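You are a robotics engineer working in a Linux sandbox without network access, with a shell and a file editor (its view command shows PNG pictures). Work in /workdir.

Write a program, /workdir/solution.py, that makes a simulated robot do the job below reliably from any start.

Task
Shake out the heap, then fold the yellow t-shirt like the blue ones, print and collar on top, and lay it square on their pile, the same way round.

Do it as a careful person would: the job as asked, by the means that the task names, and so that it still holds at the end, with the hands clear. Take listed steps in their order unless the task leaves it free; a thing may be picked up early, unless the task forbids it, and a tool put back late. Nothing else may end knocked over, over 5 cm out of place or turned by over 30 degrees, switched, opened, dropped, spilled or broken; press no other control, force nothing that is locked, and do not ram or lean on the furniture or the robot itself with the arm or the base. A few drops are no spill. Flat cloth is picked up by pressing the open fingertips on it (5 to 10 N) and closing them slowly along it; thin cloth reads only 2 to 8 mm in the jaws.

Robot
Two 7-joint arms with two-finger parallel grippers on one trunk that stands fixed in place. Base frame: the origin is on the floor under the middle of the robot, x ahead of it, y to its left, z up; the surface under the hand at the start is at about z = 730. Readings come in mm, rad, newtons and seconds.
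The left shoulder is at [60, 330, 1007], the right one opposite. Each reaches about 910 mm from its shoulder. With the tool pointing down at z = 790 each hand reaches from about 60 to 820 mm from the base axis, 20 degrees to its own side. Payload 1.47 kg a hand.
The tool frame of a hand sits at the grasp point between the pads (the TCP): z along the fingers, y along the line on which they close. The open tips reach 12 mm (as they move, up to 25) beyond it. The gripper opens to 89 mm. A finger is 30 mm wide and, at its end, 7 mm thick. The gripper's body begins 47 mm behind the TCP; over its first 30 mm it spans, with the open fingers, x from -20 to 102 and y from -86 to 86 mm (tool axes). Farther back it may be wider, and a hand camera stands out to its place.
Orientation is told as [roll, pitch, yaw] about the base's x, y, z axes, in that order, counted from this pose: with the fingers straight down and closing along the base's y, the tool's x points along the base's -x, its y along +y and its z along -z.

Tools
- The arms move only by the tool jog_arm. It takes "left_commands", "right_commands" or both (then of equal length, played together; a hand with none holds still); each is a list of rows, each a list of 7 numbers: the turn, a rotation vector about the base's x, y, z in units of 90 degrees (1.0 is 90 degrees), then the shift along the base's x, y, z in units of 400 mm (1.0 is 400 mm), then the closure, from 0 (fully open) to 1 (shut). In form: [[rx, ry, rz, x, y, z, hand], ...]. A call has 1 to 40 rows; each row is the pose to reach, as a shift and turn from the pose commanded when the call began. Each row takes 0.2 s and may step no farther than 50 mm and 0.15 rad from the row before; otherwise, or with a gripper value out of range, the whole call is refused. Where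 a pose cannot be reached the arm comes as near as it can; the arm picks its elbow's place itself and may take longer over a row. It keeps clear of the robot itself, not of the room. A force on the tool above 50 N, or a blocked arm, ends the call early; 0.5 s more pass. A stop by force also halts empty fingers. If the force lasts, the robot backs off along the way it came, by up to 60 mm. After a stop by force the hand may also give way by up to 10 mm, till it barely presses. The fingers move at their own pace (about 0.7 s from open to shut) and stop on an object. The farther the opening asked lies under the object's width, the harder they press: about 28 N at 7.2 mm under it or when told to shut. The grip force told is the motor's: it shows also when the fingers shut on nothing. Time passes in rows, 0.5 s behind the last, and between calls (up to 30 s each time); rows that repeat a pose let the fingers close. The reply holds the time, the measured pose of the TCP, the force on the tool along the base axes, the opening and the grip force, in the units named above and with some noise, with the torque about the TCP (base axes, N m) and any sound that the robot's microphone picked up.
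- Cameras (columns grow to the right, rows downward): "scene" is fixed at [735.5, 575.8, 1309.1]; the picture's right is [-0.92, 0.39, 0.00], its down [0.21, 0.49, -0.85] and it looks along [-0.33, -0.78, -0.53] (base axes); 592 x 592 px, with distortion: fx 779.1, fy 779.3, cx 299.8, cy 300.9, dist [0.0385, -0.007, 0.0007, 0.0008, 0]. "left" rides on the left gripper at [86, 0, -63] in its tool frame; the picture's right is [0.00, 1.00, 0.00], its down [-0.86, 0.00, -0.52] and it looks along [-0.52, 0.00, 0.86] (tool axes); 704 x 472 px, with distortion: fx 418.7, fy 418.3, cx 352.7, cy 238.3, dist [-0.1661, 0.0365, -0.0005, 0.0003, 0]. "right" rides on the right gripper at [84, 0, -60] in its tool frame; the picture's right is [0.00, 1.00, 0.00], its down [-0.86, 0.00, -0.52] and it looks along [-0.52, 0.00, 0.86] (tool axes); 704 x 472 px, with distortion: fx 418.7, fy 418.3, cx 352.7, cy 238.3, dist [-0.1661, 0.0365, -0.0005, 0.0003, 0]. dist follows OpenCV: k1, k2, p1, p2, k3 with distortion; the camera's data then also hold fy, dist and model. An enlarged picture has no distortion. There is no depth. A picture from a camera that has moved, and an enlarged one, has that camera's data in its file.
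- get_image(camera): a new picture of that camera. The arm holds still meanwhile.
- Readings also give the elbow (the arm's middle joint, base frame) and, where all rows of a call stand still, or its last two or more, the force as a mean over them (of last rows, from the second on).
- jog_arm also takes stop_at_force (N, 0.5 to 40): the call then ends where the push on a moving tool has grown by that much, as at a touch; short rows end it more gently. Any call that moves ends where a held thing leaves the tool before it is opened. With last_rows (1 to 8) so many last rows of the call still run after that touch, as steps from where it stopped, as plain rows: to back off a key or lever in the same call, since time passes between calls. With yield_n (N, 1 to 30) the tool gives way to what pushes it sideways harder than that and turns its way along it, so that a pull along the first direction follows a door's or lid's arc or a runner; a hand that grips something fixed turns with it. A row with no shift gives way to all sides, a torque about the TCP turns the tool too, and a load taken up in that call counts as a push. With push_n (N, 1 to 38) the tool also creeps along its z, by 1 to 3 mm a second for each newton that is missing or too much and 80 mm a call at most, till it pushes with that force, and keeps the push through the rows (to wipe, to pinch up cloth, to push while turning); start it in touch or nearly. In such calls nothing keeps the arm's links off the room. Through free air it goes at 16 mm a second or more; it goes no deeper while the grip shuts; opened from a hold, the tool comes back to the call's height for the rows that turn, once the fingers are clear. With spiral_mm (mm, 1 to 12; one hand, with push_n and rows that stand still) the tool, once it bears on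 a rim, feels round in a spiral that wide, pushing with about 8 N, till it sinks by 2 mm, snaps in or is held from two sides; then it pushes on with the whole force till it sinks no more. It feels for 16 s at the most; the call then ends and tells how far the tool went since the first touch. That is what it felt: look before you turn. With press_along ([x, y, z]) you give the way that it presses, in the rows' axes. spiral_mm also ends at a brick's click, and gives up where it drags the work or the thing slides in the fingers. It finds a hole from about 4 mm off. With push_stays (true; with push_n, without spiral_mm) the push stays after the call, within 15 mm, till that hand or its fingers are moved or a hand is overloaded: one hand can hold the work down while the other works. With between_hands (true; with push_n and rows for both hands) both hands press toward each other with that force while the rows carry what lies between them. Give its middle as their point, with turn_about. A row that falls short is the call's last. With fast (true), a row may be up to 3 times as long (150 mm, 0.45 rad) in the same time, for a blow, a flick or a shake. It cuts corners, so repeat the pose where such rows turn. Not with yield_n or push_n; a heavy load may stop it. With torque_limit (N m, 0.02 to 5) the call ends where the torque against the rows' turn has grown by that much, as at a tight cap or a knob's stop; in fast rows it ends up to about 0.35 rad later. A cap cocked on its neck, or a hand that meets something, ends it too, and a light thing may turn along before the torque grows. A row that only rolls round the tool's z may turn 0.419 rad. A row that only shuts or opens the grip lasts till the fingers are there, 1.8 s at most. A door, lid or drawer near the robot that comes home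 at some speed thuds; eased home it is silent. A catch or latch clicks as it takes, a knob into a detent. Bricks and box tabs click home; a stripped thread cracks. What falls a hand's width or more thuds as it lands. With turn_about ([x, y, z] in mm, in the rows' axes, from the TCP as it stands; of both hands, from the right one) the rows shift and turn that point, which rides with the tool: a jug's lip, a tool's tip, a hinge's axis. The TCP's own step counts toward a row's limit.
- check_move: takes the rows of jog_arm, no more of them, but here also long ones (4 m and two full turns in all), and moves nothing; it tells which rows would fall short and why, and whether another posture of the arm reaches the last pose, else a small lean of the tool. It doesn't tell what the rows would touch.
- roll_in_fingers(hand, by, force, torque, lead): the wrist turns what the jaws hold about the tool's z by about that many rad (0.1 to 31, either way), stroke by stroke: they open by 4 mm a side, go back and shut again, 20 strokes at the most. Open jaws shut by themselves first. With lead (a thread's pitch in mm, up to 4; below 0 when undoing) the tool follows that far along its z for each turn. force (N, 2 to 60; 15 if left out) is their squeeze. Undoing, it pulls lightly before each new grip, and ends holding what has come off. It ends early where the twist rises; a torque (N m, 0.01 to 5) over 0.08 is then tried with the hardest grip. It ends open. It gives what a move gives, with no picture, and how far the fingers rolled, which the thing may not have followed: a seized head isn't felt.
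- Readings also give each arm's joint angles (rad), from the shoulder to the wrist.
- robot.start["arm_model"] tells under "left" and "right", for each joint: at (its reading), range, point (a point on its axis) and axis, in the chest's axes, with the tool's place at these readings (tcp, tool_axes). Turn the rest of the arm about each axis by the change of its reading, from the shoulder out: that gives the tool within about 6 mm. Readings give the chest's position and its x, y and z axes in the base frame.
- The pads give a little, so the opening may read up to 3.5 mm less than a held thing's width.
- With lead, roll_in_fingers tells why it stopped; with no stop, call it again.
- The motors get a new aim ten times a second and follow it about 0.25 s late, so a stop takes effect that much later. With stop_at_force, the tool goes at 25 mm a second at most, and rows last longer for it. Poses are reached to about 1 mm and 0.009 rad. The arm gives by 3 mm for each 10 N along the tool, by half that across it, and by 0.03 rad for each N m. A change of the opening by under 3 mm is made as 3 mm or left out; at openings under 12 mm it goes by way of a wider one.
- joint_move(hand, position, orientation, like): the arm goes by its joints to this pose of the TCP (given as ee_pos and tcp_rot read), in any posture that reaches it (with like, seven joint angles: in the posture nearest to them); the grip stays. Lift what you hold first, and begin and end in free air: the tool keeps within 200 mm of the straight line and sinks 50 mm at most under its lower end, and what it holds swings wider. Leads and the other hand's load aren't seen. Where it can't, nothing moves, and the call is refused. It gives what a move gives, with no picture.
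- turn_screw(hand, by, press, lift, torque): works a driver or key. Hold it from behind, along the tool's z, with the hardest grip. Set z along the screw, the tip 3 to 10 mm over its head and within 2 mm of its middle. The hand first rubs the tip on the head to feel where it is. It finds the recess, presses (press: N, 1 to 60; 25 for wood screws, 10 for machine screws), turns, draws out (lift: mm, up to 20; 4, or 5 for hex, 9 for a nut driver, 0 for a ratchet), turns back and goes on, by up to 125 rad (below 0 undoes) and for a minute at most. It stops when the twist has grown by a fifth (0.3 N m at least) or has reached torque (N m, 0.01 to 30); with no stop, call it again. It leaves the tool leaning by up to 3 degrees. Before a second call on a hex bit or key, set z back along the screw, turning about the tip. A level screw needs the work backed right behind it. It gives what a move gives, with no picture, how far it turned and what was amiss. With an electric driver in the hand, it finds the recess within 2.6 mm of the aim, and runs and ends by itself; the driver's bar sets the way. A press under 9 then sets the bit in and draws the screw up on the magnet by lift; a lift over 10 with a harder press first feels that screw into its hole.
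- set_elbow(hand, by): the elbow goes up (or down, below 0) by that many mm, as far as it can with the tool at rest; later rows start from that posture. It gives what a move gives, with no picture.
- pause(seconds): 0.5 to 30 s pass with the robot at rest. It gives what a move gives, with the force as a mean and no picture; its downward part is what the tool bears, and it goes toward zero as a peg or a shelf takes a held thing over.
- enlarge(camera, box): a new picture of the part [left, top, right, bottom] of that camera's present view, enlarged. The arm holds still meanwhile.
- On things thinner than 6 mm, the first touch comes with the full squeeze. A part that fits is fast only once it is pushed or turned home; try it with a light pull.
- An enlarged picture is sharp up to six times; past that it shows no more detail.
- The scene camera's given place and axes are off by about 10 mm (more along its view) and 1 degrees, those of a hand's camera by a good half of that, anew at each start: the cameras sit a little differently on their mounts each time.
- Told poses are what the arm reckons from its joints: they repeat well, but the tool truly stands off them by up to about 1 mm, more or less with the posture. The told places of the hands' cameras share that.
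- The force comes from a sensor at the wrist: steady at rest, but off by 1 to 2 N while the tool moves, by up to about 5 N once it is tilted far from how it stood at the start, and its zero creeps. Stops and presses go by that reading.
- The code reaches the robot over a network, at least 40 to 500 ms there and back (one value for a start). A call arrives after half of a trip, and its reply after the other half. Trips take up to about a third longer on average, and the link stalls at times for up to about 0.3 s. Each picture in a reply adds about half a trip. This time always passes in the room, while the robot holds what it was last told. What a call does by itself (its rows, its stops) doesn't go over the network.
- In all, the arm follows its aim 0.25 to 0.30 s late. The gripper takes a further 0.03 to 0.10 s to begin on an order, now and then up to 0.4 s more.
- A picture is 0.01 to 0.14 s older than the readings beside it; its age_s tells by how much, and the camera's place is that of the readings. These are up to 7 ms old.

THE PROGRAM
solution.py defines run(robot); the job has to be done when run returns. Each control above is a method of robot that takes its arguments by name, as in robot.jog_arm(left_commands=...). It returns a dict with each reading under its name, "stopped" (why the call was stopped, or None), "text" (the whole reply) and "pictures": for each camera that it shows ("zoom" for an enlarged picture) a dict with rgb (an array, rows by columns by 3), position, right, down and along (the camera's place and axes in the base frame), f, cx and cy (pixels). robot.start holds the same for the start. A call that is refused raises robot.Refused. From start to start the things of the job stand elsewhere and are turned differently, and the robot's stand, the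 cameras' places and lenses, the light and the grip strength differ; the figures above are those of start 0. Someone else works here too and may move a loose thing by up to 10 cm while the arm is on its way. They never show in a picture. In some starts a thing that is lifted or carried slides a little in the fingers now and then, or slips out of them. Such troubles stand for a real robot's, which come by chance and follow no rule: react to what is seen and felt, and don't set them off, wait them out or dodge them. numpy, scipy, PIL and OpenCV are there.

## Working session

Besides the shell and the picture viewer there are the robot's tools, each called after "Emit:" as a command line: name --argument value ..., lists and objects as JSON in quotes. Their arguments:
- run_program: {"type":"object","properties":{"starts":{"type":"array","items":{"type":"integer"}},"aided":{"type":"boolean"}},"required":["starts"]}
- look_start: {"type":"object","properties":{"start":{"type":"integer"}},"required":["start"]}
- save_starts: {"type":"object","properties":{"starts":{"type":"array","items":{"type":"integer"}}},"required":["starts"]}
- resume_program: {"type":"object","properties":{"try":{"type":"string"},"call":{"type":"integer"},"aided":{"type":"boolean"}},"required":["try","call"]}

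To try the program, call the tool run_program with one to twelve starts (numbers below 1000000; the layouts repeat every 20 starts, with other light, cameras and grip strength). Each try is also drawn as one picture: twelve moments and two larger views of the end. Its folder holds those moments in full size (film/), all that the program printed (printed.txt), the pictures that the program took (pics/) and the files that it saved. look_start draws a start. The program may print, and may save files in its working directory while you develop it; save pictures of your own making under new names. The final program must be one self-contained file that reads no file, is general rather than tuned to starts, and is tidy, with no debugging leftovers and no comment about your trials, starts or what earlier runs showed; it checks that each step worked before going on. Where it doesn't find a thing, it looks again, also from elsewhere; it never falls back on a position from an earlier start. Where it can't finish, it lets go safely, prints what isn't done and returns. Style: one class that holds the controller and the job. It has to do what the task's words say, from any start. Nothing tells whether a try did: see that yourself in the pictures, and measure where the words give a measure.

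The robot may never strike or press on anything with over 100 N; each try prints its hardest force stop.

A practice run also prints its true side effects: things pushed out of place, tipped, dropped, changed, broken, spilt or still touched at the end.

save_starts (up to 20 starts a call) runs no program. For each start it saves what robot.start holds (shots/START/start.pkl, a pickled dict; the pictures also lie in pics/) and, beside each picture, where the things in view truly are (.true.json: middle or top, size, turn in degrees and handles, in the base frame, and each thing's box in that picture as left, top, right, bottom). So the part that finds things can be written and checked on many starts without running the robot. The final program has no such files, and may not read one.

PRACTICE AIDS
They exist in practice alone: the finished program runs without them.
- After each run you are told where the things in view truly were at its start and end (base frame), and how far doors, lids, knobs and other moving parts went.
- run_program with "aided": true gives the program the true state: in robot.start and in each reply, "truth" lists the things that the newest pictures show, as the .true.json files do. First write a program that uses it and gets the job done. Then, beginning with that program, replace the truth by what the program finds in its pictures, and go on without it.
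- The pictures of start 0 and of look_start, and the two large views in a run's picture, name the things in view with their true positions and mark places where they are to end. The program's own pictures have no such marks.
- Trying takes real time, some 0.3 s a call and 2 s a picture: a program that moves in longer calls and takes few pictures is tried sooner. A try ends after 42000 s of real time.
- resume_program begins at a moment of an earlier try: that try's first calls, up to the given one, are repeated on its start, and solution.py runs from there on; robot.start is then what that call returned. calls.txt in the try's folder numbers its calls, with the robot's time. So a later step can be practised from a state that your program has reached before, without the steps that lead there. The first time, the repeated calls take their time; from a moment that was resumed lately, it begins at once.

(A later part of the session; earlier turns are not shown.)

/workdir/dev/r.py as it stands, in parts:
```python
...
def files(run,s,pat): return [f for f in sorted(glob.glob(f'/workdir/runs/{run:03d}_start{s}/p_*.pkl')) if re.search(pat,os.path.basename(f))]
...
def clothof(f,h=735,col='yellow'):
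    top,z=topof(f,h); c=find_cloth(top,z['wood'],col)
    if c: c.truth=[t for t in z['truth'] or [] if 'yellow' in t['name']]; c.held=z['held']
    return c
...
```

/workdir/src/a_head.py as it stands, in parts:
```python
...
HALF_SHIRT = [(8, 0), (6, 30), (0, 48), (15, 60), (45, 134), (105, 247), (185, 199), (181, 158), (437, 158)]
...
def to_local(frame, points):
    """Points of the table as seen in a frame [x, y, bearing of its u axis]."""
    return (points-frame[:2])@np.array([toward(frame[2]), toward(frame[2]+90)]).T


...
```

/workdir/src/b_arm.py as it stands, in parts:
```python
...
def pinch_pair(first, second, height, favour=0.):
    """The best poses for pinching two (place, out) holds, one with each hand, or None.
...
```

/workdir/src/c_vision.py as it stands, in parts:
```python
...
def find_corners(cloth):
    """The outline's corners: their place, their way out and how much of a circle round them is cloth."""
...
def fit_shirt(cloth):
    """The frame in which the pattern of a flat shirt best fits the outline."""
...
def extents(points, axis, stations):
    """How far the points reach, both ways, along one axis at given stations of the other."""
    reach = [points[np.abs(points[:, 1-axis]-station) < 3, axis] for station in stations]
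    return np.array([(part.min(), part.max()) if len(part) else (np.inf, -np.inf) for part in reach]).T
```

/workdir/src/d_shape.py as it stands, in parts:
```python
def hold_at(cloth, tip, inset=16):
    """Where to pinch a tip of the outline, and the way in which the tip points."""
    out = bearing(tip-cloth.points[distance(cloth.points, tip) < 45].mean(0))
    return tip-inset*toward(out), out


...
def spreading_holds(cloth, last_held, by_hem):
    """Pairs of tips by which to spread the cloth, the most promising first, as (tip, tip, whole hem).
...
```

```bash
cd /workdir/src; sed -n 330,600p e_job.py; cat z_run.py x_trial.py y_dbg.py
```

```text
    def open_further(self, cloth):
        """Make the move that promises most toward a flat shirt, and tell which it was."""
        shaken = 'shaken' in self.moves
        stuck = self.count_since('laid', 'shaken') > 3
        choices = spreading_holds(cloth, self.last_held, self.moves[-1:] in (['laid'], ['turned']))
        choices = [choice for choice in choices if not (stuck and choice[2])]
        for a, b, whole_hem in choices[self.moves[-3:].count('failed')//2:][:5]:
            whole_hem = whole_hem and shaken
            body_beyond = (cloth.points.mean(0)-b)@toward(bearing(a-b)-90) > 0
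            if body_beyond != cloth.face_up:
                a, b = b, a
            holds = [hold_at(cloth, tip, 16 if whole_hem else 24) for tip in (a, b)]
            poses = self.on_table(a) and self.on_table(b) and pinch_pair(*holds, self.TABLE, 200*whole_hem)
            if poses:
                return self.lay_by_hem(poses, cloth) if whole_hem else self.shake(poses)
        self.drag_in(cloth)
        return 'dragged'

    def laid_shirt(self, cloth):
        """The shirt, with how far it is from its place, if it lies face up with its collar far; else None."""
        shirt = read_shirt(cloth) if cloth.face_up else None
        if shirt:
            shirt.ahead, shirt.aside = to_table(shirt.frame, [SHIRT_LENGTH-20, 0])-self.LAID[:2]
            shirt.askew = wrap(shirt.heading-self.LAID[2])
        return shirt if shirt and abs(shirt.askew) < 25 and shirt.ahead < 80 and abs(shirt.aside) < 70 else None

    def lies_ready(self, shirt):
        """Whether the shirt lies smooth and in its place. The oftener it has been laid, the less is asked."""
        patience = max(self.count_since('laid', 'folded')-2, 0)
        return (abs(shirt.askew) < 11.5 and -62 < shirt.ahead < 35 and abs(shirt.aside) < 50
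                and shirt.roughness < 0.036+0.01*patience and shirt.narrowest > 296-5*patience
                and shirt.shortest > SHIRT_LENGTH-15-5*patience)

    def spread(self, cloth, shirt):
        """Make the move that the cloth needs next, and tell which it was."""
        if shirt and self.moves[-1:] != ['failed']:
            curled = shirt.shortest < SHIRT_LENGTH-18 and shirt.roughness > 0.05
            if shirt.ahead < -50 and self.count_since('drawn back', 'laid') < 2:
                return self.draw_back(shirt, -shirt.ahead-10)
            if shirt.ahead >= -50 and curled and self.count_since('smoothed', 'laid') < 2:
                return self.smooth_hem(shirt)
        return self.open_further(cloth)

    def lay_flat(self):
        """Shake the shirt out till it lies flat and face up, with its collar far. Gives the cloth as it lies then."""
        while True:
            cloth = self.look_at_work()
            shirt = self.laid_shirt(cloth)
            if shirt and self.lies_ready(shirt):
                return cloth
            self.require(len(self.moves) < self.MOST_SPREADS, "the shirt doesn't come to lie flat")
            try:
                self.moves.append(self.spread(cloth, shirt))
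            except RuntimeError:
                self.moves.append('failed')
                self.put_down()

    # ------------------------------------------------------------ folding

    def fold_side(self, frame, side, shoulder, hem):
        """Raise the crease between two places till the side hangs free, and lay it back with the side underneath."""
        heading, outward = wrap(frame[2]-180), side*toward(frame[2]+90)
        poses = {hand: least_leaning(hand, level_poses(to_table(frame, place), self.TABLE, heading)[2:])
                 for hand, place in (('right', shoulder), ('left', hem))}
        self.pinch(poses)

        def taut_crease(inward, height):
            return {hand: shifted(pose, -5*SIDE[hand]*toward(heading)-inward*outward, height) for hand, pose in poses.items()}

        self.carry(in_turn(taut_crease(140, 150)), 40)
        end = taut_crease(7, 10)
        self.carry(in_turn(taut_crease(28, 22), end, end), 30)
        self.let_go(end, 28)

    def fold_sides(self, cloth):
        """Fold both sides under, each with its sleeve, leaving a strip with the collar in its middle."""
        self.moves.append('folded')
        frame, widths = fit_shirt(cloth), self.pile.size[1]-self.NARROWER
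        local = to_local(frame, cloth.edge)
        across = np.array([collar_middle(local)-5, np.median(extents(local, 1, [310, 330, 350]).mean(0))])-widths/2
        for side in (-1, 1):
            top, bottom = extents(local, 0, across)
            self.fold_side(frame, side, [top[0]+24, across[0]], [bottom[1]-26, across[1]])
            cloth = self.look_at_work(8)
            local = to_local(frame, cloth.edge)
            self.require(cloth.area > 55000 and (side*local[:, 1]).max() < widths[1]/2+40, "a side didn't fold under")
            across = np.median(extents(local, 1, [60, 80, 100, 330, 350, 370])[0].reshape(2, 3), axis=1)+widths
        strip = read_box(cloth, wrap(frame[2]-180))
        self.require(strip.size[0] > 365 and abs(strip.size[1]-self.pile.size[1]) < 30 and strip.sticking_out < 22,
                     "the sides aren't folded straight")
        return cloth, strip

    # ------------------------------------------------------------ stacking

    def slide_board(self, start, goal):
        """Slide the board under the pile from one frame to another, with two fingertips on its edge."""
        side = np.sign(start[1]-goal[1])
        ways = [distance(start[:2], goal[:2])*toward(frame[2]-90*side) for frame in (start, goal)]
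        course = CubicHermiteSpline([0, 1], [start[:2], goal[:2]], ways)
        path = []
        for part, gap in [(0, 60)]+[(part, 34) for part in np.linspace(0, 1, 9)]:
            behind = bearing(course(part, 1))+180*side
            place = course(part)+(self.pile.size[1]/2+gap)*toward(behind)
            path.append(least_leaning('right', level_poses(place, self.TABLE-3, behind)))
        self.move({'right': [opened(shifted(path[0], rise=170), 70)]+2*[shifted(path[0], rise=80)]}, 100)
        self.attempt({'right': [shifted(path[0], rise=3)]}, 20, stop_at_force=8)
        if self.pose('right')[2] < path[0][2]+9:
            away = shifted(path[-1], 20*toward(goal[2]+90*side), 5)
            self.move({'right': [*path, path[-1], away, shifted(away, rise=90)]}, [10, 10]+10*[20]+[45])

    def fetch_pile(self, cloth):
        """Bring the pile, on its board, beside the cloth, where both hands reach it."""
        self.pile = self.find_pile(self.pile.frame)
        self.home = self.pile.frame
        turn = np.clip(-self.home[2]/2, 0, 12)
        beside = cloth.edge[cloth.edge[:, 0] < 600, 1].min()
        goal = np.array([450, beside-self.pile.size[1]/2-45-1.7*turn, turn])
        for _ in range(3):
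            self.slide_board(self.pile.frame, goal)
            self.pile = self.find_pile(goal)
            if self.pile.frame[1] > goal[1]-50:
                return
        raise RuntimeError("the pile's board doesn't slide")

    def return_pile(self, colour):
        """Slide the board back to where it stood. The colour is that of the shirt on top."""
        for _ in range(3):
            self.slide_board(self.pile.frame, self.home)
            top = self.look(colour, self.pile_height+5, [view_from(*self.home[:2]+[0, 100], 1350), *self.WORK_VIEWS])
            self.pile.frame = read_box(top, self.home[2]).frame
            if abs(self.pile.frame[1]-self.home[1]) < 35:
                self.home = None
                return
        raise RuntimeError("the pile's board isn't back in its place")

    def take_strip(self, grip):
        """Pinch the strip, with the sides under it, across a frame. Gives the hands' span and inward lean."""
        for span, inward, height in self.GRIPS:
            if all(map(self.holds, SIDE)):
                self.let_go({hand: shifted(self.pose(hand), rise=-6) for hand in SIDE}, 52)
            self.pinch(abreast(self.FACING, grip, self.TABLE+height, span, 0, inward), 52)
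            if min(self.state[hand+'_gripper_width'] for hand in SIDE) > 5:
                break
        return span, inward

    def lay_on_pile(self, grip):
        """Lift the strip by its middle, so that it hangs folded in half, and draw it onto the pile, collar first."""
        span, inward = self.take_strip(grip)
        pile, length = self.pile.frame, self.pile.size[0]

        def over(frame, along, above, lean):
            return abreast(self.FACING, moved_along(frame, along), self.pile_height+above, span+4, lean, inward)

        self.carry(in_turn(over(grip, 0, 80, 0), over(grip, 0, length+30, 20)), 40)
        self.carry(in_turn(*3*[over(pile, length/2+15, length+30, 35)]), 40)
        end = over(pile, 15-length/2, 14, 0)
        self.carry(in_turn(over(pile, length/2+10, length-25, 35), end, end), 30)
        self.let_go(end, 30)

    def pat_down(self):
        """Press the folded shirt lightly, at its fold and at its shoulders."""
        for along in (-75, 45):
            pats = abreast(self.FACING, moved_along(self.pile.frame, along), self.pile_height+5, 112, 12, 12)
            self.move({hand: [opened(shifted(pose, rise=80), 45), shifted(pose, rise=45)] for hand, pose in pats.items()})
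            self.attempt(in_turn(pats), 20, stop_at_force=5)
            self.move({hand: [shifted(self.pose(hand), rise=70)] for hand in SIDE})

    def inspect(self):
        """The rectangle of the shirt on the pile, with whether it is neat and whether it is square with the pile."""
        pile = self.pile
        cloth = self.look('yellow', self.pile_height+12, [view_from(*pile.frame[:2]-[20, 0], 1300), *self.WORK_VIEWS])
        packet = read_folded(cloth, pile.frame[2])
        packet.neat = ((packet.overall-pile.overall).max() < 32 and (packet.size-pile.size).min() > -10
                       and packet.sticking_out < 15 and packet.fill > 0.9
                       and len(cloth.pink) > 0.45*len(pile.cloth.pink) and distance(packet.emblem, pile.emblem) < 28)
        packet.square = ((np.abs(to_local(pile.frame, cloth.edge))-pile.size/2).max() < 28
                         and colour_masks(cloth.top, self.wood).blue.sum()*PIXEL**2 < 3200)
        return packet

    def stack(self, cloth, strip):
        """Fetch the pile, and fold the strip in half onto it."""
        self.fetch_pile(cloth)
        cloth = self.look_at_work(8)
        strip = read_box(cloth, strip.frame[2])
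        local = to_local(strip.frame, cloth.edge)
        middle = local[:, 0].max()-self.pile.size[0]-16
        low, high = np.median(extents(local, 1, middle+np.array([-15, 0, 15])), axis=1)
        self.require(140 < high-low < 220, 'the folded sides have come open')
        self.lay_on_pile(np.r_[to_table(strip.frame, [middle, (low+high)/2]), strip.frame[2]])
        self.pat_down()
        packet = self.inspect()
        self.require(packet.neat, "the shirt isn't folded neatly")
        self.require(packet.square, "the shirt doesn't lie square on the pile")

    def clear_pile(self):
        """Lift the shirt off the pile and its board, and slide them back."""
        cloth = self.look_at_work(25)
        if np.abs(to_local(self.pile.frame, cloth.points)).max(1).min() < 130:
            place = cloth.points[distance(cloth.points, cloth.points.mean(0)).argmin()]
            down = least_leaning('right', level_poses(place, self.TABLE, 0))
            self.move({'right': [opened(shifted(down, rise=200), 44)]+2*[shifted(down, rise=105)]}, 100)
            self.attempt({'right': [down]}, 20, stop_at_force=5)
            down = self.pose('right')
            self.carry({'right': [opened(down, 22), opened(down, 0), shifted(down, rise=20)]})
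            high, end = pose_at(place, self.TABLE+520), pose_at([520, -20], self.TABLE+60)
            self.carry({'right': [high, pose_at([520, -100], self.TABLE+520), end, end]}, 80)
            self.let_go({'right': end})
        self.last_held = []
        self.pile = self.find_pile(self.pile.frame)
        self.return_pile('blue')

    # ------------------------------------------------------------ the whole job

    def fold_and_stack(self):
        """Shake, fold and stack; a fold that goes wrong is shaken out and begun anew."""
        for folds in range(1, self.MOST_FOLDS+1):
            self.left_to_do = 'shaking out, folding and stacking the shirt'
            flat = self.lay_flat()
            try:
                self.left_to_do = 'folding the shirt and stacking it neatly'
                return self.stack(*self.fold_sides(flat))
            except RuntimeError:
                if folds == self.MOST_FOLDS or len(self.moves) > self.MOST_SPREADS-9:
                    raise
            self.put_down()
            if self.home is not None:
                self.clear_pile()

    def give_up(self, trouble):
        print(f'Not done: {self.left_to_do}, because {trouble}.')
        self.put_down()
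        try:
            if self.home is not None:
                self.retire(self.WORK_VIEWS[1])
                self.slide_board(self.pile.frame, self.home)
            self.retire(self.PARK['right'])
        except RuntimeError as more:
            print(f'Not done: tidying up, because {more}.')

    def run(self):
        try:
            self.get_ready()
            self.measure_pile()
            self.fold_and_stack()
            self.left_to_do = 'putting the pile back in its place'
            self.return_pile('yellow')
            self.retire(self.PARK['right'])
        except RuntimeError as trouble:
            self.give_up(trouble)


def run(robot):
    ShirtFolder(robot).run()

A, B = ((85, 12, 3), (115, 12, 1)), ((65, 16, 4), (100, 12, 1))
VARIANTS = {10: A, 4: B, 5: A, 6: B, 13: A, 18: B, 19: A, 3: B, 14: A, 9: B, 15: A, 16: B}
CAP = 8000
def show(box):
    return {k: np.round(np.array(v, float), 3 if k == 'roughness' else 2 if k == 'fill' else 0).tolist() for k, v in vars(box).items() if k != 'cloth'}
class Trial(ShirtFolder):
    MOST_FOLDS = 1
    def require(self, condition, trouble):
        if not condition: log('TROUBLE', trouble)
        if trouble not in ("a side didn't fold under", "the sides aren't folded straight", "the shirt isn't folded neatly", "the shirt doesn't lie square on the pile"):
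            super().require(condition, trouble)
    def snap(self, point):
        x, y = project(self.robot.start['pictures']['scene'], np.array(point, float))
        x, y = np.clip([x, y], 150, 591-150)
        self.robot.enlarge(camera='scene', box=[int(x-150), int(y-150), int(x+150), int(y+150)])
    def carry(self, paths, step=45):
        try: super().carry(paths, step)
        finally:
            if sys._getframe(1).f_code.co_name == 'lay_on_pile':
                self.snap(np.mean([self.pose(h)[:3] for h in paths], 0)*[1, 1, .4]+[0, 0, .6*760])
    def lies_ready(self, shirt):
        ready = super().lies_ready(shirt); log('SHIRT', ready, show(shirt)); return ready
    def spread(self, cloth, shirt):
        if time.time()-self.robot.t0 > CAP: raise TimeoutError
        move = super().spread(cloth, shirt); log('MOVE', move); return move
    def hang_up(self, poses, middle, opening):
        log('SPREAD', opening == 32, poses['left'].round().tolist(), poses['right'].round().tolist())
        return super().hang_up(poses, middle, opening)
    def fold_side(self, frame, side, shoulder, hem):
        log('SIDE', side, frame, np.round(shoulder), np.round(hem))
        super().fold_side(frame, side, shoulder, hem)
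    def fold_sides(self, cloth):
        cloth, strip = super().fold_sides(cloth); log('STRIP', show(strip)); return cloth, strip
    def fetch_pile(self, cloth):
        super().fetch_pile(cloth); log('PILE', self.home, show(self.pile), self.pile_height)
    def lay_on_pile(self, grip):
        log('GRIP', grip); super().lay_on_pile(grip)
    def pat_down(self):
        self.snap([*self.pile.frame[:2], 790])
        super().pat_down()
    def square_up(self):
        stages = [abreast(self.FACING, moved_along(self.pile.frame, 65), self.pile_height-15, span, 12, 8) for span in (290, 208)]
        self.approach(stages[0], 55, 70)
        self.attempt(in_turn(stages[0]), 30, stop_at_force=6)
        self.attempt(in_turn(stages[1], stages[1]), 10, stop_at_force=6)
        self.snap([*self.pile.frame[:2], 790])
        self.move(in_turn(stages[0], {h: shifted(p, rise=90) for h, p in stages[0].items()}), 30)
    def stack(self, cloth, strip):
        super().stack(cloth, strip)
        try: self.square_up()
        except RuntimeError: pass
        self.inspect()
    def inspect(self):
        packet = super().inspect(); log('PLACED', show(packet), len(packet.cloth.pink), len(self.pile.cloth.pink))
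        self.snap([*packet.frame[:2], 790])
        return packet
def run(robot):
    import traceback
    k = start_number(robot)
    spy = Spy(robot); job = spy.job = Trial(spy)
    job.k = k; job.GRIPS = VARIANTS[k]
    log('VARIANT', k, VARIANTS[k])
    try: job.run()
    except Exception as e:
        log(traceback.format_exc()); print('FAILED', repr(e))
    print(job.moves)

import time, pickle, sys
np.set_printoptions(precision=1, suppress=True, linewidth=200)
CENTRES = {(521,-155):0,(538,-153):1,(515,-162):2,(516,-151):3,(523,-148):4,(509,-159):5,(528,-148):6,(515,-151):7,(516,-171):8,(515,-178):9,(542,-161):10,(533,-172):12,(533,-150):13,(532,-181):14,(518,-173):15,(531,-174):16,(531,-156):17,(513,-153):18,(539,-154):19}
def log(*a):
    with open('log.txt', 'a') as f: print(*a, file=f)
def layout(robot):
    t = [t for t in robot.start.get('truth') or [] if 'yellow' in t['name']]
    return CENTRES[min(CENTRES, key=lambda c: np.hypot(c[0]-t[0]['centre'][0], c[1]-t[0]['centre'][1]))] if t else 0
class Spy:
    def __init__(s, robot):
        s.r = robot; s.start = robot.start; s.Refused = robot.Refused; s.t0 = time.time(); s.n = 0; s.calls = 0; s.job = None
    def __getattr__(s, name):
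        def call(**kw):
            f = sys._getframe(1); names = []
            while f: names.append(f.f_code.co_name); f = f.f_back
            names = [n for n in names if n not in ('send', 'move', 'attempt', 'carry', 'picture', 'look', 'call', 'snap') and not n.startswith('<')]
            r = getattr(s.r, name)(**kw); s.calls += 1
            if name in ('get_image', 'enlarge'):
                c = 'zoom' if name == 'enlarge' else kw['camera']
                tag = names[1] if names[0] == 'look_at_work' else names[0]
                pickle.dump({**r['pictures'][c], 'truth': r.get('truth'), 'mount': s.job.mount, 'wood': s.job.wood, 'held': s.job.last_held}, open(f'p_{s.n:03d}_{c}_{tag}.pkl', 'wb'))
                if c != 'right': log(f'   pic {s.n} {c} {tag} call {s.calls}', *[f"open {t.get('lies_open')}" for t in r.get('truth') or [] if 'yellow' in t['name']])
                s.n += 1
            else:
                extra = [l for l in r['text'].split('\n') if not l.startswith(('time_s', 'left_', 'right_', 'chest', 'left joints', 'right joints'))]
                hs = [h for h in SIDE if h+'_commands' in kw or kw.get('hand') == h]
                n = len(kw.get(hs[0]+'_commands', [])) if hs else 0
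                log(f"[{r['time_s']:.1f} real {time.time()-s.t0:.0f}] jog {names[0]} n={n}", *[f"{h[0].upper()} {np.array(r[h+'_ee_pos'])} w{r[h+'_gripper_width']} F{r[h+'_force']} q{np.round(r[h+'_joint angles'],1)}" for h in hs], *extra)
            return r
        return call
```

```bash
cd /workdir/dev; cat r.py; cat t20.py; cat t9.py; cat t27.py; ls /workdir; ls /workdir/tries | tail -15
```

```text
exec(open('/workdir/dev/t1.py').read().split("if __name__")[0]); exec(open('/workdir/src/d_shape.py').read())
import os,re
def files(run,s,pat): return [f for f in sorted(glob.glob(f'/workdir/runs/{run:03d}_start{s}/p_*.pkl')) if re.search(pat,os.path.basename(f))]
def topof(f,h=735):
    z=load(f); return overhead(remount(z,z['mount']),h),z
def clothof(f,h=735,col='yellow'):
    top,z=topof(f,h); c=find_cloth(top,z['wood'],col)
    if c: c.truth=[t for t in z['truth'] or [] if 'yellow' in t['name']]; c.held=z['held']
    return c
def grid(im):
    for x in range(300,801,100):
        for y in range(-1000,201,100): cv2.drawMarker(im,px([x,y]),(0,0,255),cv2.MARKER_CROSS,7,1)
    return im
def starts(run): return sorted(int(d.split('start')[1]) for d in glob.glob(f'/workdir/runs/{run:03d}_start*'))
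exec(open('/workdir/dev/r.py').read())
exec(open('/workdir/src/b_arm.py').read()); from itertools import takewhile; exec(open('/workdir/src/e_job.py').read())
from multiprocessing import Pool
class J(ShirtFolder):
    def __init__(s): s.moves=['shaken','laid']
    def draw_back(s,*a): return 'D'
    def smooth_hem(s,*a): return 'S'
    def open_further(s,*a): return '-'
def one(a):
    run,s=a; out=[]
    for k,f in enumerate(files(run,s,'zoom_lay_flat')):
        c=clothof(f)
        if c.area<100000 or not c.face_up: continue
        j=J(); sh=j.laid_shirt(c); out.append(f"#{k}{'F' if sh and j.lies_ready(sh) else j.spread(c,sh)}"+(f'({sh.shortest:.0f},{sh.narrowest:.0f},{sh.roughness*1000:.0f})' if sh else ''))
    return f'{run} {s}: '+' '.join(out)
for o in Pool(2).map(one,[(int(r),s) for r in sys.argv[1:] for s in starts(int(r))]): print(o)
exec(open('/workdir/dev/r.py').read())
run=int(sys.argv[1]); ims=[]; N=int(os.environ.get("N",7))
for s in map(int,sys.argv[2:]):
    L=open(f'/workdir/runs/{run:03d}_start{s}/log.txt').read().split('\n')
    row=[]
    for f in files(run,s,"zoom_lay_flat")[int(os.environ.get("O",0)):][:N]:
        n=int(os.path.basename(f)[2:5]); top,z=topof(f); im=top.copy()
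        i=[k for k,l in enumerate(L) if l.startswith(f'   pic {n} zoom')][0]; note=''
        for l in L[i+1:]:
            if 'zoom' in l: break
            if l.startswith('SPREAD'):
                note+='H' if l.split()[1]=='True' else 'S'
                for a,col in zip(re.findall(r'\[(.*?)\]',l),((255,0,0),(0,0,255))):
                    p=np.array([float(x) for x in a.split(',')]); cv2.line(im,px(p[:2]+16*toward(p[3]+90)),px(p[:2]-16*toward(p[3]+90)),col,4)
            if 'left the tool' in l: note+='!'
            if 'put_down' in l and 'P' not in note: note+='P'
            if 'out of reach' in l: note+='R'
            if 'other arm' in l: note+='A'
            if 'drag_in' in l and 'D' not in note: note+='D'
        t=[t for t in z['truth'] or [] if 'yellow' in t['name']]
        if t:
            for k,c in enumerate(t[0]['own_corners']): cv2.circle(im,px(c),7,(0,160,0) if k<2 else (255,0,255),2)
        row.append(crop(im,f'{s} {note}',830,270,130,-500))
    ims+=row+[np.zeros_like(row[0])]*(N-len(row))
sheet(ims,N,'a',0.55)
exec(open('/workdir/dev/r.py').read())
run=int(sys.argv[1]); ims=[]
hand=lambda fs:[f for f in fs if abs(load(f)['along'][2])>.9]
for s in starts(run):
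    L=open(f'/workdir/runs/{run:03d}_start{s}/log.txt').read()
    al=files(run,s,'zoom_(inspect|pat_down|square_up)')
    for f in [g for g in files(run,s,'') if g<al[0]][::-1]:
        b=[t for t in load(f)['truth'] if 'blue' in t['name']]
        if b: b=b[0]; break
    fr=np.r_[b['centre'][:2],b['yaw']+90]
    ss=hand(files(run,s,'zoom_fold_sides'))[-2:]
    f0=[f for f in files(run,s,'zoom_lay_flat') if f<ss[0]][-1]; f=fit_shirt(clothof(f0))
    c2=clothof(ss[-1],738); lo,hi=extents(to_local(f,c2.edge),1,[60,220,380]); n2=to_local(f,np.array(c2.truth[0]['neck'][:2]))
    l0,r0=n2[1]-lo[0],hi[0]-n2[1]
    w=re.findall(r'jog pinch n=\d+ L.*? w([\d.]+) .*? w([\d.]+) ',L[L.index('GRIP'):])[::1]
    print(s,re.search(r'VARIANT \d+ \((.*?\))',L)[1],f'strip L{l0:.0f} R{r0:.0f} mid {hi[1]-lo[1]:.0f} hem {hi[2]-lo[2]:.0f}',w)
    for g in [al[0]]+hand(al):
        y=[t for t in load(g)['truth'] if 'yellow' in t['name']][0]
        c=to_local(fr,np.array(y['corners'])[:,:2]); n=to_local(fr,np.array(y['neck'][:2])); o=to_local(fr,np.array(y['own_corners'])[:,:2])
        print('    fold u',c[:2,0].round(),'v',c[:2,1].round(),'sh',c[[3,2],1].round(),'w',(c[0,1]-c[1,1]).round(),(c[3,1]-c[2,1]).round(),'neck',n.round(),'flare',round(c[3,1]-n[1]-l0),round(n[1]-c[2,1]-r0),'hem',o[:2,1].round(),'top',y['top_z']-782)
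    for g in hand(al):
        c=load(g)['position']; ims.append(crop(topof(g,792)[0],f'{s}',c[0]+170,c[0]-130,c[1]+150,c[1]-150))
sheet(ims,6,'a',1.1)
__pycache__
dev
pics
runs
shots
solution.py
src
start0
vls: cannot access '/workdir/tries': No such file or directory
```

```bash
cd /workdir/dev; ls ../runs | tail -30; ls ../runs/019_start19 | head -80; N=7 python3 t9.py 19 19 16 15; for s in 19 16 15 18; do echo == $s; grep -E "SHIRT|MOVE|TROUBLE" ../runs/019_start$s/log.txt | cut -c1-250; done
```

```text
015_start4
015_start5
015_start6
015_start7
016_start1
016_start10
016_start11
016_start14
016_start15
016_start18
016_start19
016_start2
016_start3
016_start4
016_start7
016_start9
017_start3
018_start3
019_start10
019_start13
019_start14
019_start15
019_start16
019_start18
019_start19
019_start3
019_start4
019_start5
019_start6
019_start9
calls.txt
film
film.png
log.txt
p_000_right_get_ready.pkl
p_001_right_get_ready.pkl
p_002_right_get_ready.pkl
p_003_right_get_ready.pkl
p_004_right_find_pile.pkl
p_005_zoom_find_pile.pkl
p_006_right_find_pile.pkl
p_007_zoom_find_pile.pkl
p_008_right_measure_pile.pkl
p_009_zoom_measure_pile.pkl
p_010_right_find_pile.pkl
p_011_zoom_find_pile.pkl
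p_012_right_find_pile.pkl
p_013_zoom_find_pile.pkl
p_014_right_lay_flat.pkl
p_015_zoom_lay_flat.pkl
p_016_right_lay_flat.pkl
p_017_zoom_lay_flat.pkl
p_018_scene_front_faces_away.pkl
p_019_right_lay_flat.pkl
p_020_zoom_lay_flat.pkl
p_021_right_lay_flat.pkl
p_022_zoom_lay_flat.pkl
p_023_right_lay_flat.pkl
p_024_zoom_lay_flat.pkl
p_025_scene_front_faces_away.pkl
p_026_right_lay_flat.pkl
p_027_zoom_lay_flat.pkl
p_028_scene_front_faces_away.pkl
p_029_right_lay_flat.pkl
p_030_zoom_lay_flat.pkl
p_031_right_lay_flat.pkl
p_032_zoom_lay_flat.pkl
p_033_right_lay_flat.pkl
p_034_zoom_lay_flat.pkl
p_035_scene_front_faces_away.pkl
p_036_right_lay_flat.pkl
p_037_zoom_lay_flat.pkl
p_038_right_lay_flat.pkl
p_039_zoom_lay_flat.pkl
p_040_right_fold_sides.pkl
p_041_zoom_fold_sides.pkl
p_042_right_fold_sides.pkl
p_043_zoom_fold_sides.pkl
p_044_right_find_pile.pkl
p_045_zoom_find_pile.pkl
p_046_right_find_pile.pkl
p_047_zoom_find_pile.pkl
p_048_right_find_pile.pkl
p_049_zoom_find_pile.pkl
p_050_right_find_pile.pkl
p_051_zoom_find_pile.pkl
p_052_right_stack.pkl
p_053_zoom_stack.pkl
p_054_zoom_lay_on_pile.pkl
p_055_zoom_lay_on_pile.pkl
p_056_zoom_lay_on_pile.pkl
p_057_zoom_pat_down.pkl
p_058_right_inspect.pkl
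p_059_zoom_inspect.pkl
p_060_zoom_inspect.pkl
p_061_zoom_square_up.pkl
p_062_right_inspect.pkl
p_063_zoom_inspect.pkl
p_064_zoom_inspect.pkl
p_065_right_return_pile.pkl
p_066_zoom_return_pile.pkl
pics
printed.txt
solution.py
== 19
MOVE shaken
MOVE laid
SHIRT False {'frame': [768.0, -184.0, 169.0], 'heading': -11.0, 'length': 402.0, 'shortest': 387.0, 'narrowest': 213.0, 'roughness': 0.071, 'ahead': 4.0, 'aside': -6.0, 'askew': -1.0}
MOVE smoothed
SHIRT False {'frame': [748.0, -175.0, 169.0], 'heading': -11.0, 'length': 437.0, 'shortest': 420.0, 'narrowest': 304.0, 'roughness': 0.031, 'ahead': -16.0, 'aside': 4.0, 'askew': -1.0}
MOVE shaken
MOVE laid
MOVE laid
MOVE shaken
MOVE shaken
MOVE turned
MOVE laid
SHIRT True {'frame': [771.0, -159.0, 172.0], 'heading': -8.0, 'length': 436.0, 'shortest': 435.0, 'narrowest': 295.0, 'roughness': 0.049, 'ahead': 3.0, 'aside': -1.0, 'askew': 2.0}
== 16
MOVE shaken
MOVE shaken
MOVE laid
SHIRT False {'frame': [781.0, -208.0, 164.0], 'heading': -16.0, 'length': 414.0, 'shortest': 352.0, 'narrowest': 248.0, 'roughness': 0.093, 'ahead': 25.0, 'aside': 7.0, 'askew': -6.0}
MOVE smoothed
SHIRT False {'frame': [728.0, -206.0, 166.0], 'heading': -14.0, 'length': 433.0, 'shortest': 413.0, 'narrowest': 288.0, 'roughness': 0.042, 'ahead': -31.0, 'aside': -3.0, 'askew': -4.0}
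MOVE shaken
MOVE shaken
MOVE shaken
MOVE shaken
MOVE shaken
MOVE laid
SHIRT False {'frame': [790.0, -158.0, 174.0], 'heading': -6.0, 'length': 415.0, 'shortest': 408.0, 'narrowest': 280.0, 'roughness': 0.085, 'ahead': 20.0, 'aside': -15.0, 'askew': 4.0}
MOVE smoothed
SHIRT True {'frame': [775.0, -161.0, 173.0], 'heading': -7.0, 'length': 432.0, 'shortest': 429.0, 'narrowest': 308.0, 'roughness': 0.025, 'ahead': 7.0, 'aside': -9.0, 'askew': 3.0}
== 15
MOVE shaken
MOVE shaken
MOVE laid
MOVE laid
MOVE laid
MOVE laid
MOVE shaken
MOVE laid
SHIRT False {'frame': [779.0, -154.0, 176.0], 'heading': -4.0, 'length': 386.0, 'shortest': 379.0, 'narrowest': 49.0, 'roughness': 0.089, 'ahead': 8.0, 'aside': -22.0, 'askew': 6.0}
MOVE smoothed
SHIRT False {'frame': [667.0, -167.0, 175.0], 'heading': -5.0, 'length': 390.0, 'shortest': 329.0, 'narrowest': 28.0, 'roughness': 0.238, 'ahead': -104.0, 'aside': -29.0, 'askew': 5.0}
MOVE drawn back
SHIRT False {'frame': [770.0, -183.0, 174.0], 'heading': -6.0, 'length': 403.0, 'shortest': 347.0, 'narrowest': 172.0, 'roughness': 0.087, 'ahead': -0.0, 'aside': -39.0, 'askew': 4.0}
MOVE smoothed
SHIRT False {'frame': [750.0, -184.0, 175.0], 'heading': -5.0, 'length': 433.0, 'shortest': 376.0, 'narrowest': 276.0, 'roughness': 0.074, 'ahead': -20.0, 'aside': -46.0, 'askew': 5.0}
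MOVE laid
SHIRT True {'frame': [758.0, -198.0, 167.0], 'heading': -13.0, 'length': 430.0, 'shortest': 417.0, 'narrowest': 301.0, 'roughness': 0.05, 'ahead': -4.0, 'aside': -6.0, 'askew': -3.0}
== 18
MOVE shaken
MOVE laid
SHIRT False {'frame': [780.0, -127.0, 177.0], 'heading': -3.0, 'length': 403.0, 'shortest': 389.0, 'narrowest': 194.0, 'roughness': 0.096, 'ahead': 9.0, 'aside': -2.0, 'askew': 7.0}
MOVE smoothed
SHIRT False {'frame': [706.0, -149.0, 173.0], 'heading': -7.0, 'length': 430.0, 'shortest': 417.0, 'narrowest': 307.0, 'roughness': 0.063, 'ahead': -62.0, 'aside': 5.0, 'askew': 3.0}
MOVE drawn back
SHIRT False {'frame': [776.0, -153.0, 174.0], 'heading': -6.0, 'length': 436.0, 'shortest': 431.0, 'narrowest': 310.0, 'roughness': 0.093, 'ahead': 6.0, 'aside': -13.0, 'askew': 4.0}
MOVE laid
SHIRT True {'frame': [769.0, -182.0, 169.0], 'heading': -11.0, 'length': 437.0, 'shortest': 436.0, 'narrowest': 311.0, 'roughness': 0.02, 'ahead': 4.0, 'aside': -3.0, 'askew': -1.0}
TROUBLE the shirt isn't folded neatly
```

View /workdir/v/a.png

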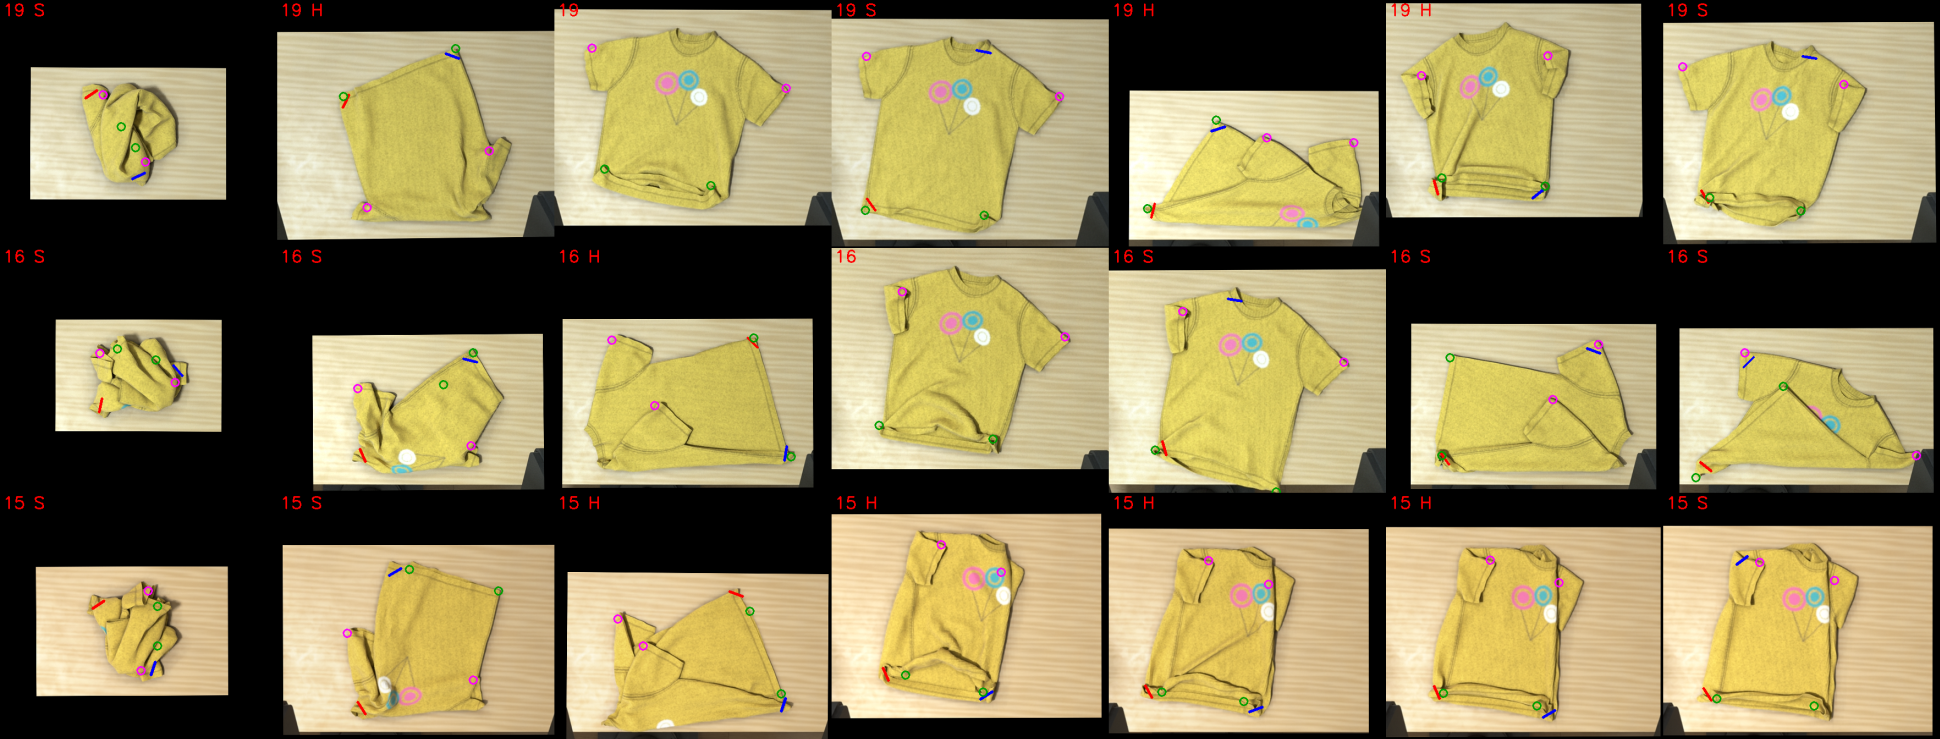

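```bash
cd /workdir/dev; cat > t30.py <<'E'
exec(open('/workdir/dev/r.py').read())
exec(open('/workdir/src/b_arm.py').read()); from itertools import takewhile; exec(open('/workdir/src/e_job.py').read())
for s,k in ((19,3),(16,4),(19,5),(19,6),(15,3),(15,4),(15,5),(15,6)):
    c=clothof(files(19,s,'zoom_lay_flat')[k])
    print(s,k,'area',c.area,'held',np.round(c.held))
    fr=fit_shirt(c); local=to_local(fr,c.edge)
    across = np.array([-115, -85, -25, 0, 25, 85, 115])
    tops, _ = extents(local, 0, across)
    shoulders = np.abs(tops-np.interp(np.abs(across), *np.array(HALF_SHIRT[:6]).T[::-1]))
    _, hem = extents(local, 0, np.arange(-125, 126, 25))
    low, high = extents(local, 1, np.arange(220, 341, 30))
    sleeves = np.abs(extents(local, 1, [130]))
    print('  fr',fr.round(),'sh',shoulders.round(),'hem',hem.round(),'low',low.round(),'high',high.round(),'sl',sleeves.ravel().round())
    print('  corners',[(x.tip.round().tolist(),round(x.fill,2)) for x in find_corners(c)])
    for a,b,w in spreading_holds(c,c.held,False)[:2]: print('  ',a.round(),b.round(),w, pinch_pair(hold_at(c,a),hold_at(c,b),730.) is not None)
E
python3 t30.py
```

```text
19 3 area 139654.6875 held [[ 431.   16.]
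 [ 387. -235.]]
  fr [ 748. -175.  169.] sh [ 8. 11.  7. 11.  8.  4.  2.] hem [434. 435. 437. 438. 439. 439. 439. 438. 437. 434. 420.] low [-158. -157. -157. -156. -155.] high [153. 153. 150. 150. 151.] sl [219. 229.]
  corners [([744.0, -141.0], np.float32(0.36)), ([695.0, 66.0], np.float32(0.32)), ([612.0, 54.0], np.float32(0.34)), ([352.0, 60.0], np.float32(0.27)), ([527.0, -329.0], np.float32(0.32)), ([603.0, -388.0], np.float32(0.33)), ([736.0, -220.0], np.float32(0.37))]
   [352.  60.] [ 736. -220.] False True
   [695.  66.] [ 736. -220.] False True
16 4 area 132025.0 held [[ 431.   16.]
 [ 387. -235.]]
  fr [ 728. -206.  166.] sh [2. 1. 8. 8. 5. 7. 4.] hem [413. 423. 423. 430. 433. 434. 434. 434. 437. 433. 433.] low [-145. -143. -142. -140. -137.] high [153. 153. 155. 158. 159.] sl [178. 232.]
  corners [([695.0, -0.0], np.float32(0.31)), ([365.0, 27.0], np.float32(0.29)), ([273.0, -252.0], np.float32(0.27)), ([495.0, -343.0], np.float32(0.31)), ([561.0, -411.0], np.float32(0.3)), ([712.0, -251.0], np.float32(0.39)), ([733.0, -159.0], np.float32(0.37))]
   [365.  27.] [ 273. -252.] True True
   [ 273. -252.] [ 733. -159.] False True
19 5 area 110110.9375 held [[ 431.   16.]
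 [ 387. -235.]]
  fr [768. -94. 188.] sh [3. 7. 7. 5. 1. 4. 1.] hem [369. 373. 378. 383. 388. 392. 398. 404. 406. 360. 236.] low [-158. -156. -156. -155. -171.] high [126. 120. 112. 107. 102.] sl [188. 169.]
  corners [([754.0, -38.0], np.float32(0.4)), ([658.0, 95.0], np.float32(0.31)), ([399.0, 32.0], np.float32(0.35)), ([377.0, 5.0], np.float32(0.35)), ([377.0, -224.0], np.float32(0.37)), ([712.0, -284.0], np.float32(0.35)), ([777.0, -140.0], np.float32(0.32))]
   [399.  32.] [ 377. -224.] True True
   [658.  95.] [ 777. -140.] False True
19 6 area 120087.5 held [[ 379.   35.]
 [ 331. -235.]]
  fr [ 733. -161.  171.] sh [1. 1. 6. 9. 6. 2. 0.] hem [396. 400. 410. 416. 419. 419. 417. 404. 391. 364. 305.] low [-159. -160. -157. -155. -155.] high [136. 132. 128. 121. 114.] sl [231. 168.]
  corners [([668.0, 94.0], np.float32(0.31)), ([582.0, 66.0], np.float32(0.33)), ([372.0, 56.0], np.float32(0.3)), ([625.0, -327.0], np.float32(0.36)), ([724.0, -206.0], np.float32(0.33)), ([734.0, -117.0], np.float32(0.37))]
   [372.  56.] [ 724. -206.] False True
   [668.  94.] [ 724. -206.] False True
15 3 area 94621.875 held [[ 431.   16.]
 [ 387. -235.]]
  fr [737. -53. 197.] sh [146. 113.  41.   3.   3.   0.   2.] hem [333. 347. 359. 372. 384. 395. 405. 414. 398. 356. 310.] low [-133. -150. -165. -156. -116.] high [170. 154. 138. 123. 107.] sl [ 78. 203.]
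  corners [([742.0, -65.0], np.float32(0.32)), ([412.0, 22.0], np.float32(0.38)), ([356.0, -229.0], np.float32(0.33)), ([655.0, -304.0], np.float32(0.36)), ([713.0, -262.0], np.float32(0.38))]
   [742. -65.] [ 356. -229.] False True
   [742. -65.] [412.  22.] False True
15 4 area 95035.9375 held [[ 379.   35.]
 [ 331. -235.]]
  fr [ 703. -207.  163.] sh [  2.   2.   0.   7.   0.  11. 201.] hem [395. 391. 385. 379. 376. 373. 371. 368. 366. 365. 347.] low [-158. -160. -161. -158. -156.] high [105. 117. 121. 128. 125.] sl [155. 103.]
  corners [([700.0, -38.0], np.float32(0.36)), ([372.0, 54.0], np.float32(0.3)), ([323.0, -209.0], np.float32(0.36)), ([633.0, -289.0], np.float32(0.35))]
   [700. -38.] [372.  54.] False True
   [700. -38.] [ 633. -289.] False True
15 5 area 99868.75 held [[ 379.   35.]
 [ 331. -235.]]
  fr [ 692. -244.  156.] sh [  1.   1.  15.  12.   7.   0. 170.] hem [376. 412. 403. 397. 389. 381. 374. 367. 362. 356. 351.] low [-159. -157. -154. -147. -137.] high [119. 133. 143. 157. 160.] sl [172.  96.]
  corners [([702.0, -50.0], np.float32(0.36)), ([370.0, 30.0], np.float32(0.31)), ([315.0, -248.0], np.float32(0.32)), ([627.0, -316.0], np.float32(0.34))]
   [702. -50.] [370.  30.] False True
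   [702. -50.] [ 315. -248.] False True
15 6 area 102429.6875 held [[ 379.   36.]
 [ 331. -236.]]
  fr [ 709. -194.  167.] sh [ 1.  1.  6. 13. 12.  1.  1.] hem [390. 388. 388. 386. 383. 380. 377. 375. 373. 373. 373.] low [-157. -158. -157. -157. -158.] high [122. 124. 130. 134. 138.] sl [148. 123.]
  corners [([696.0, -35.0], np.float32(0.35)), ([361.0, 51.0], np.float32(0.22)), ([317.0, -247.0], np.float32(0.29)), ([639.0, -309.0], np.float32(0.36))]
   [361.  51.] [ 317. -247.] True True
   [696. -35.] [361.  51.] False True
```

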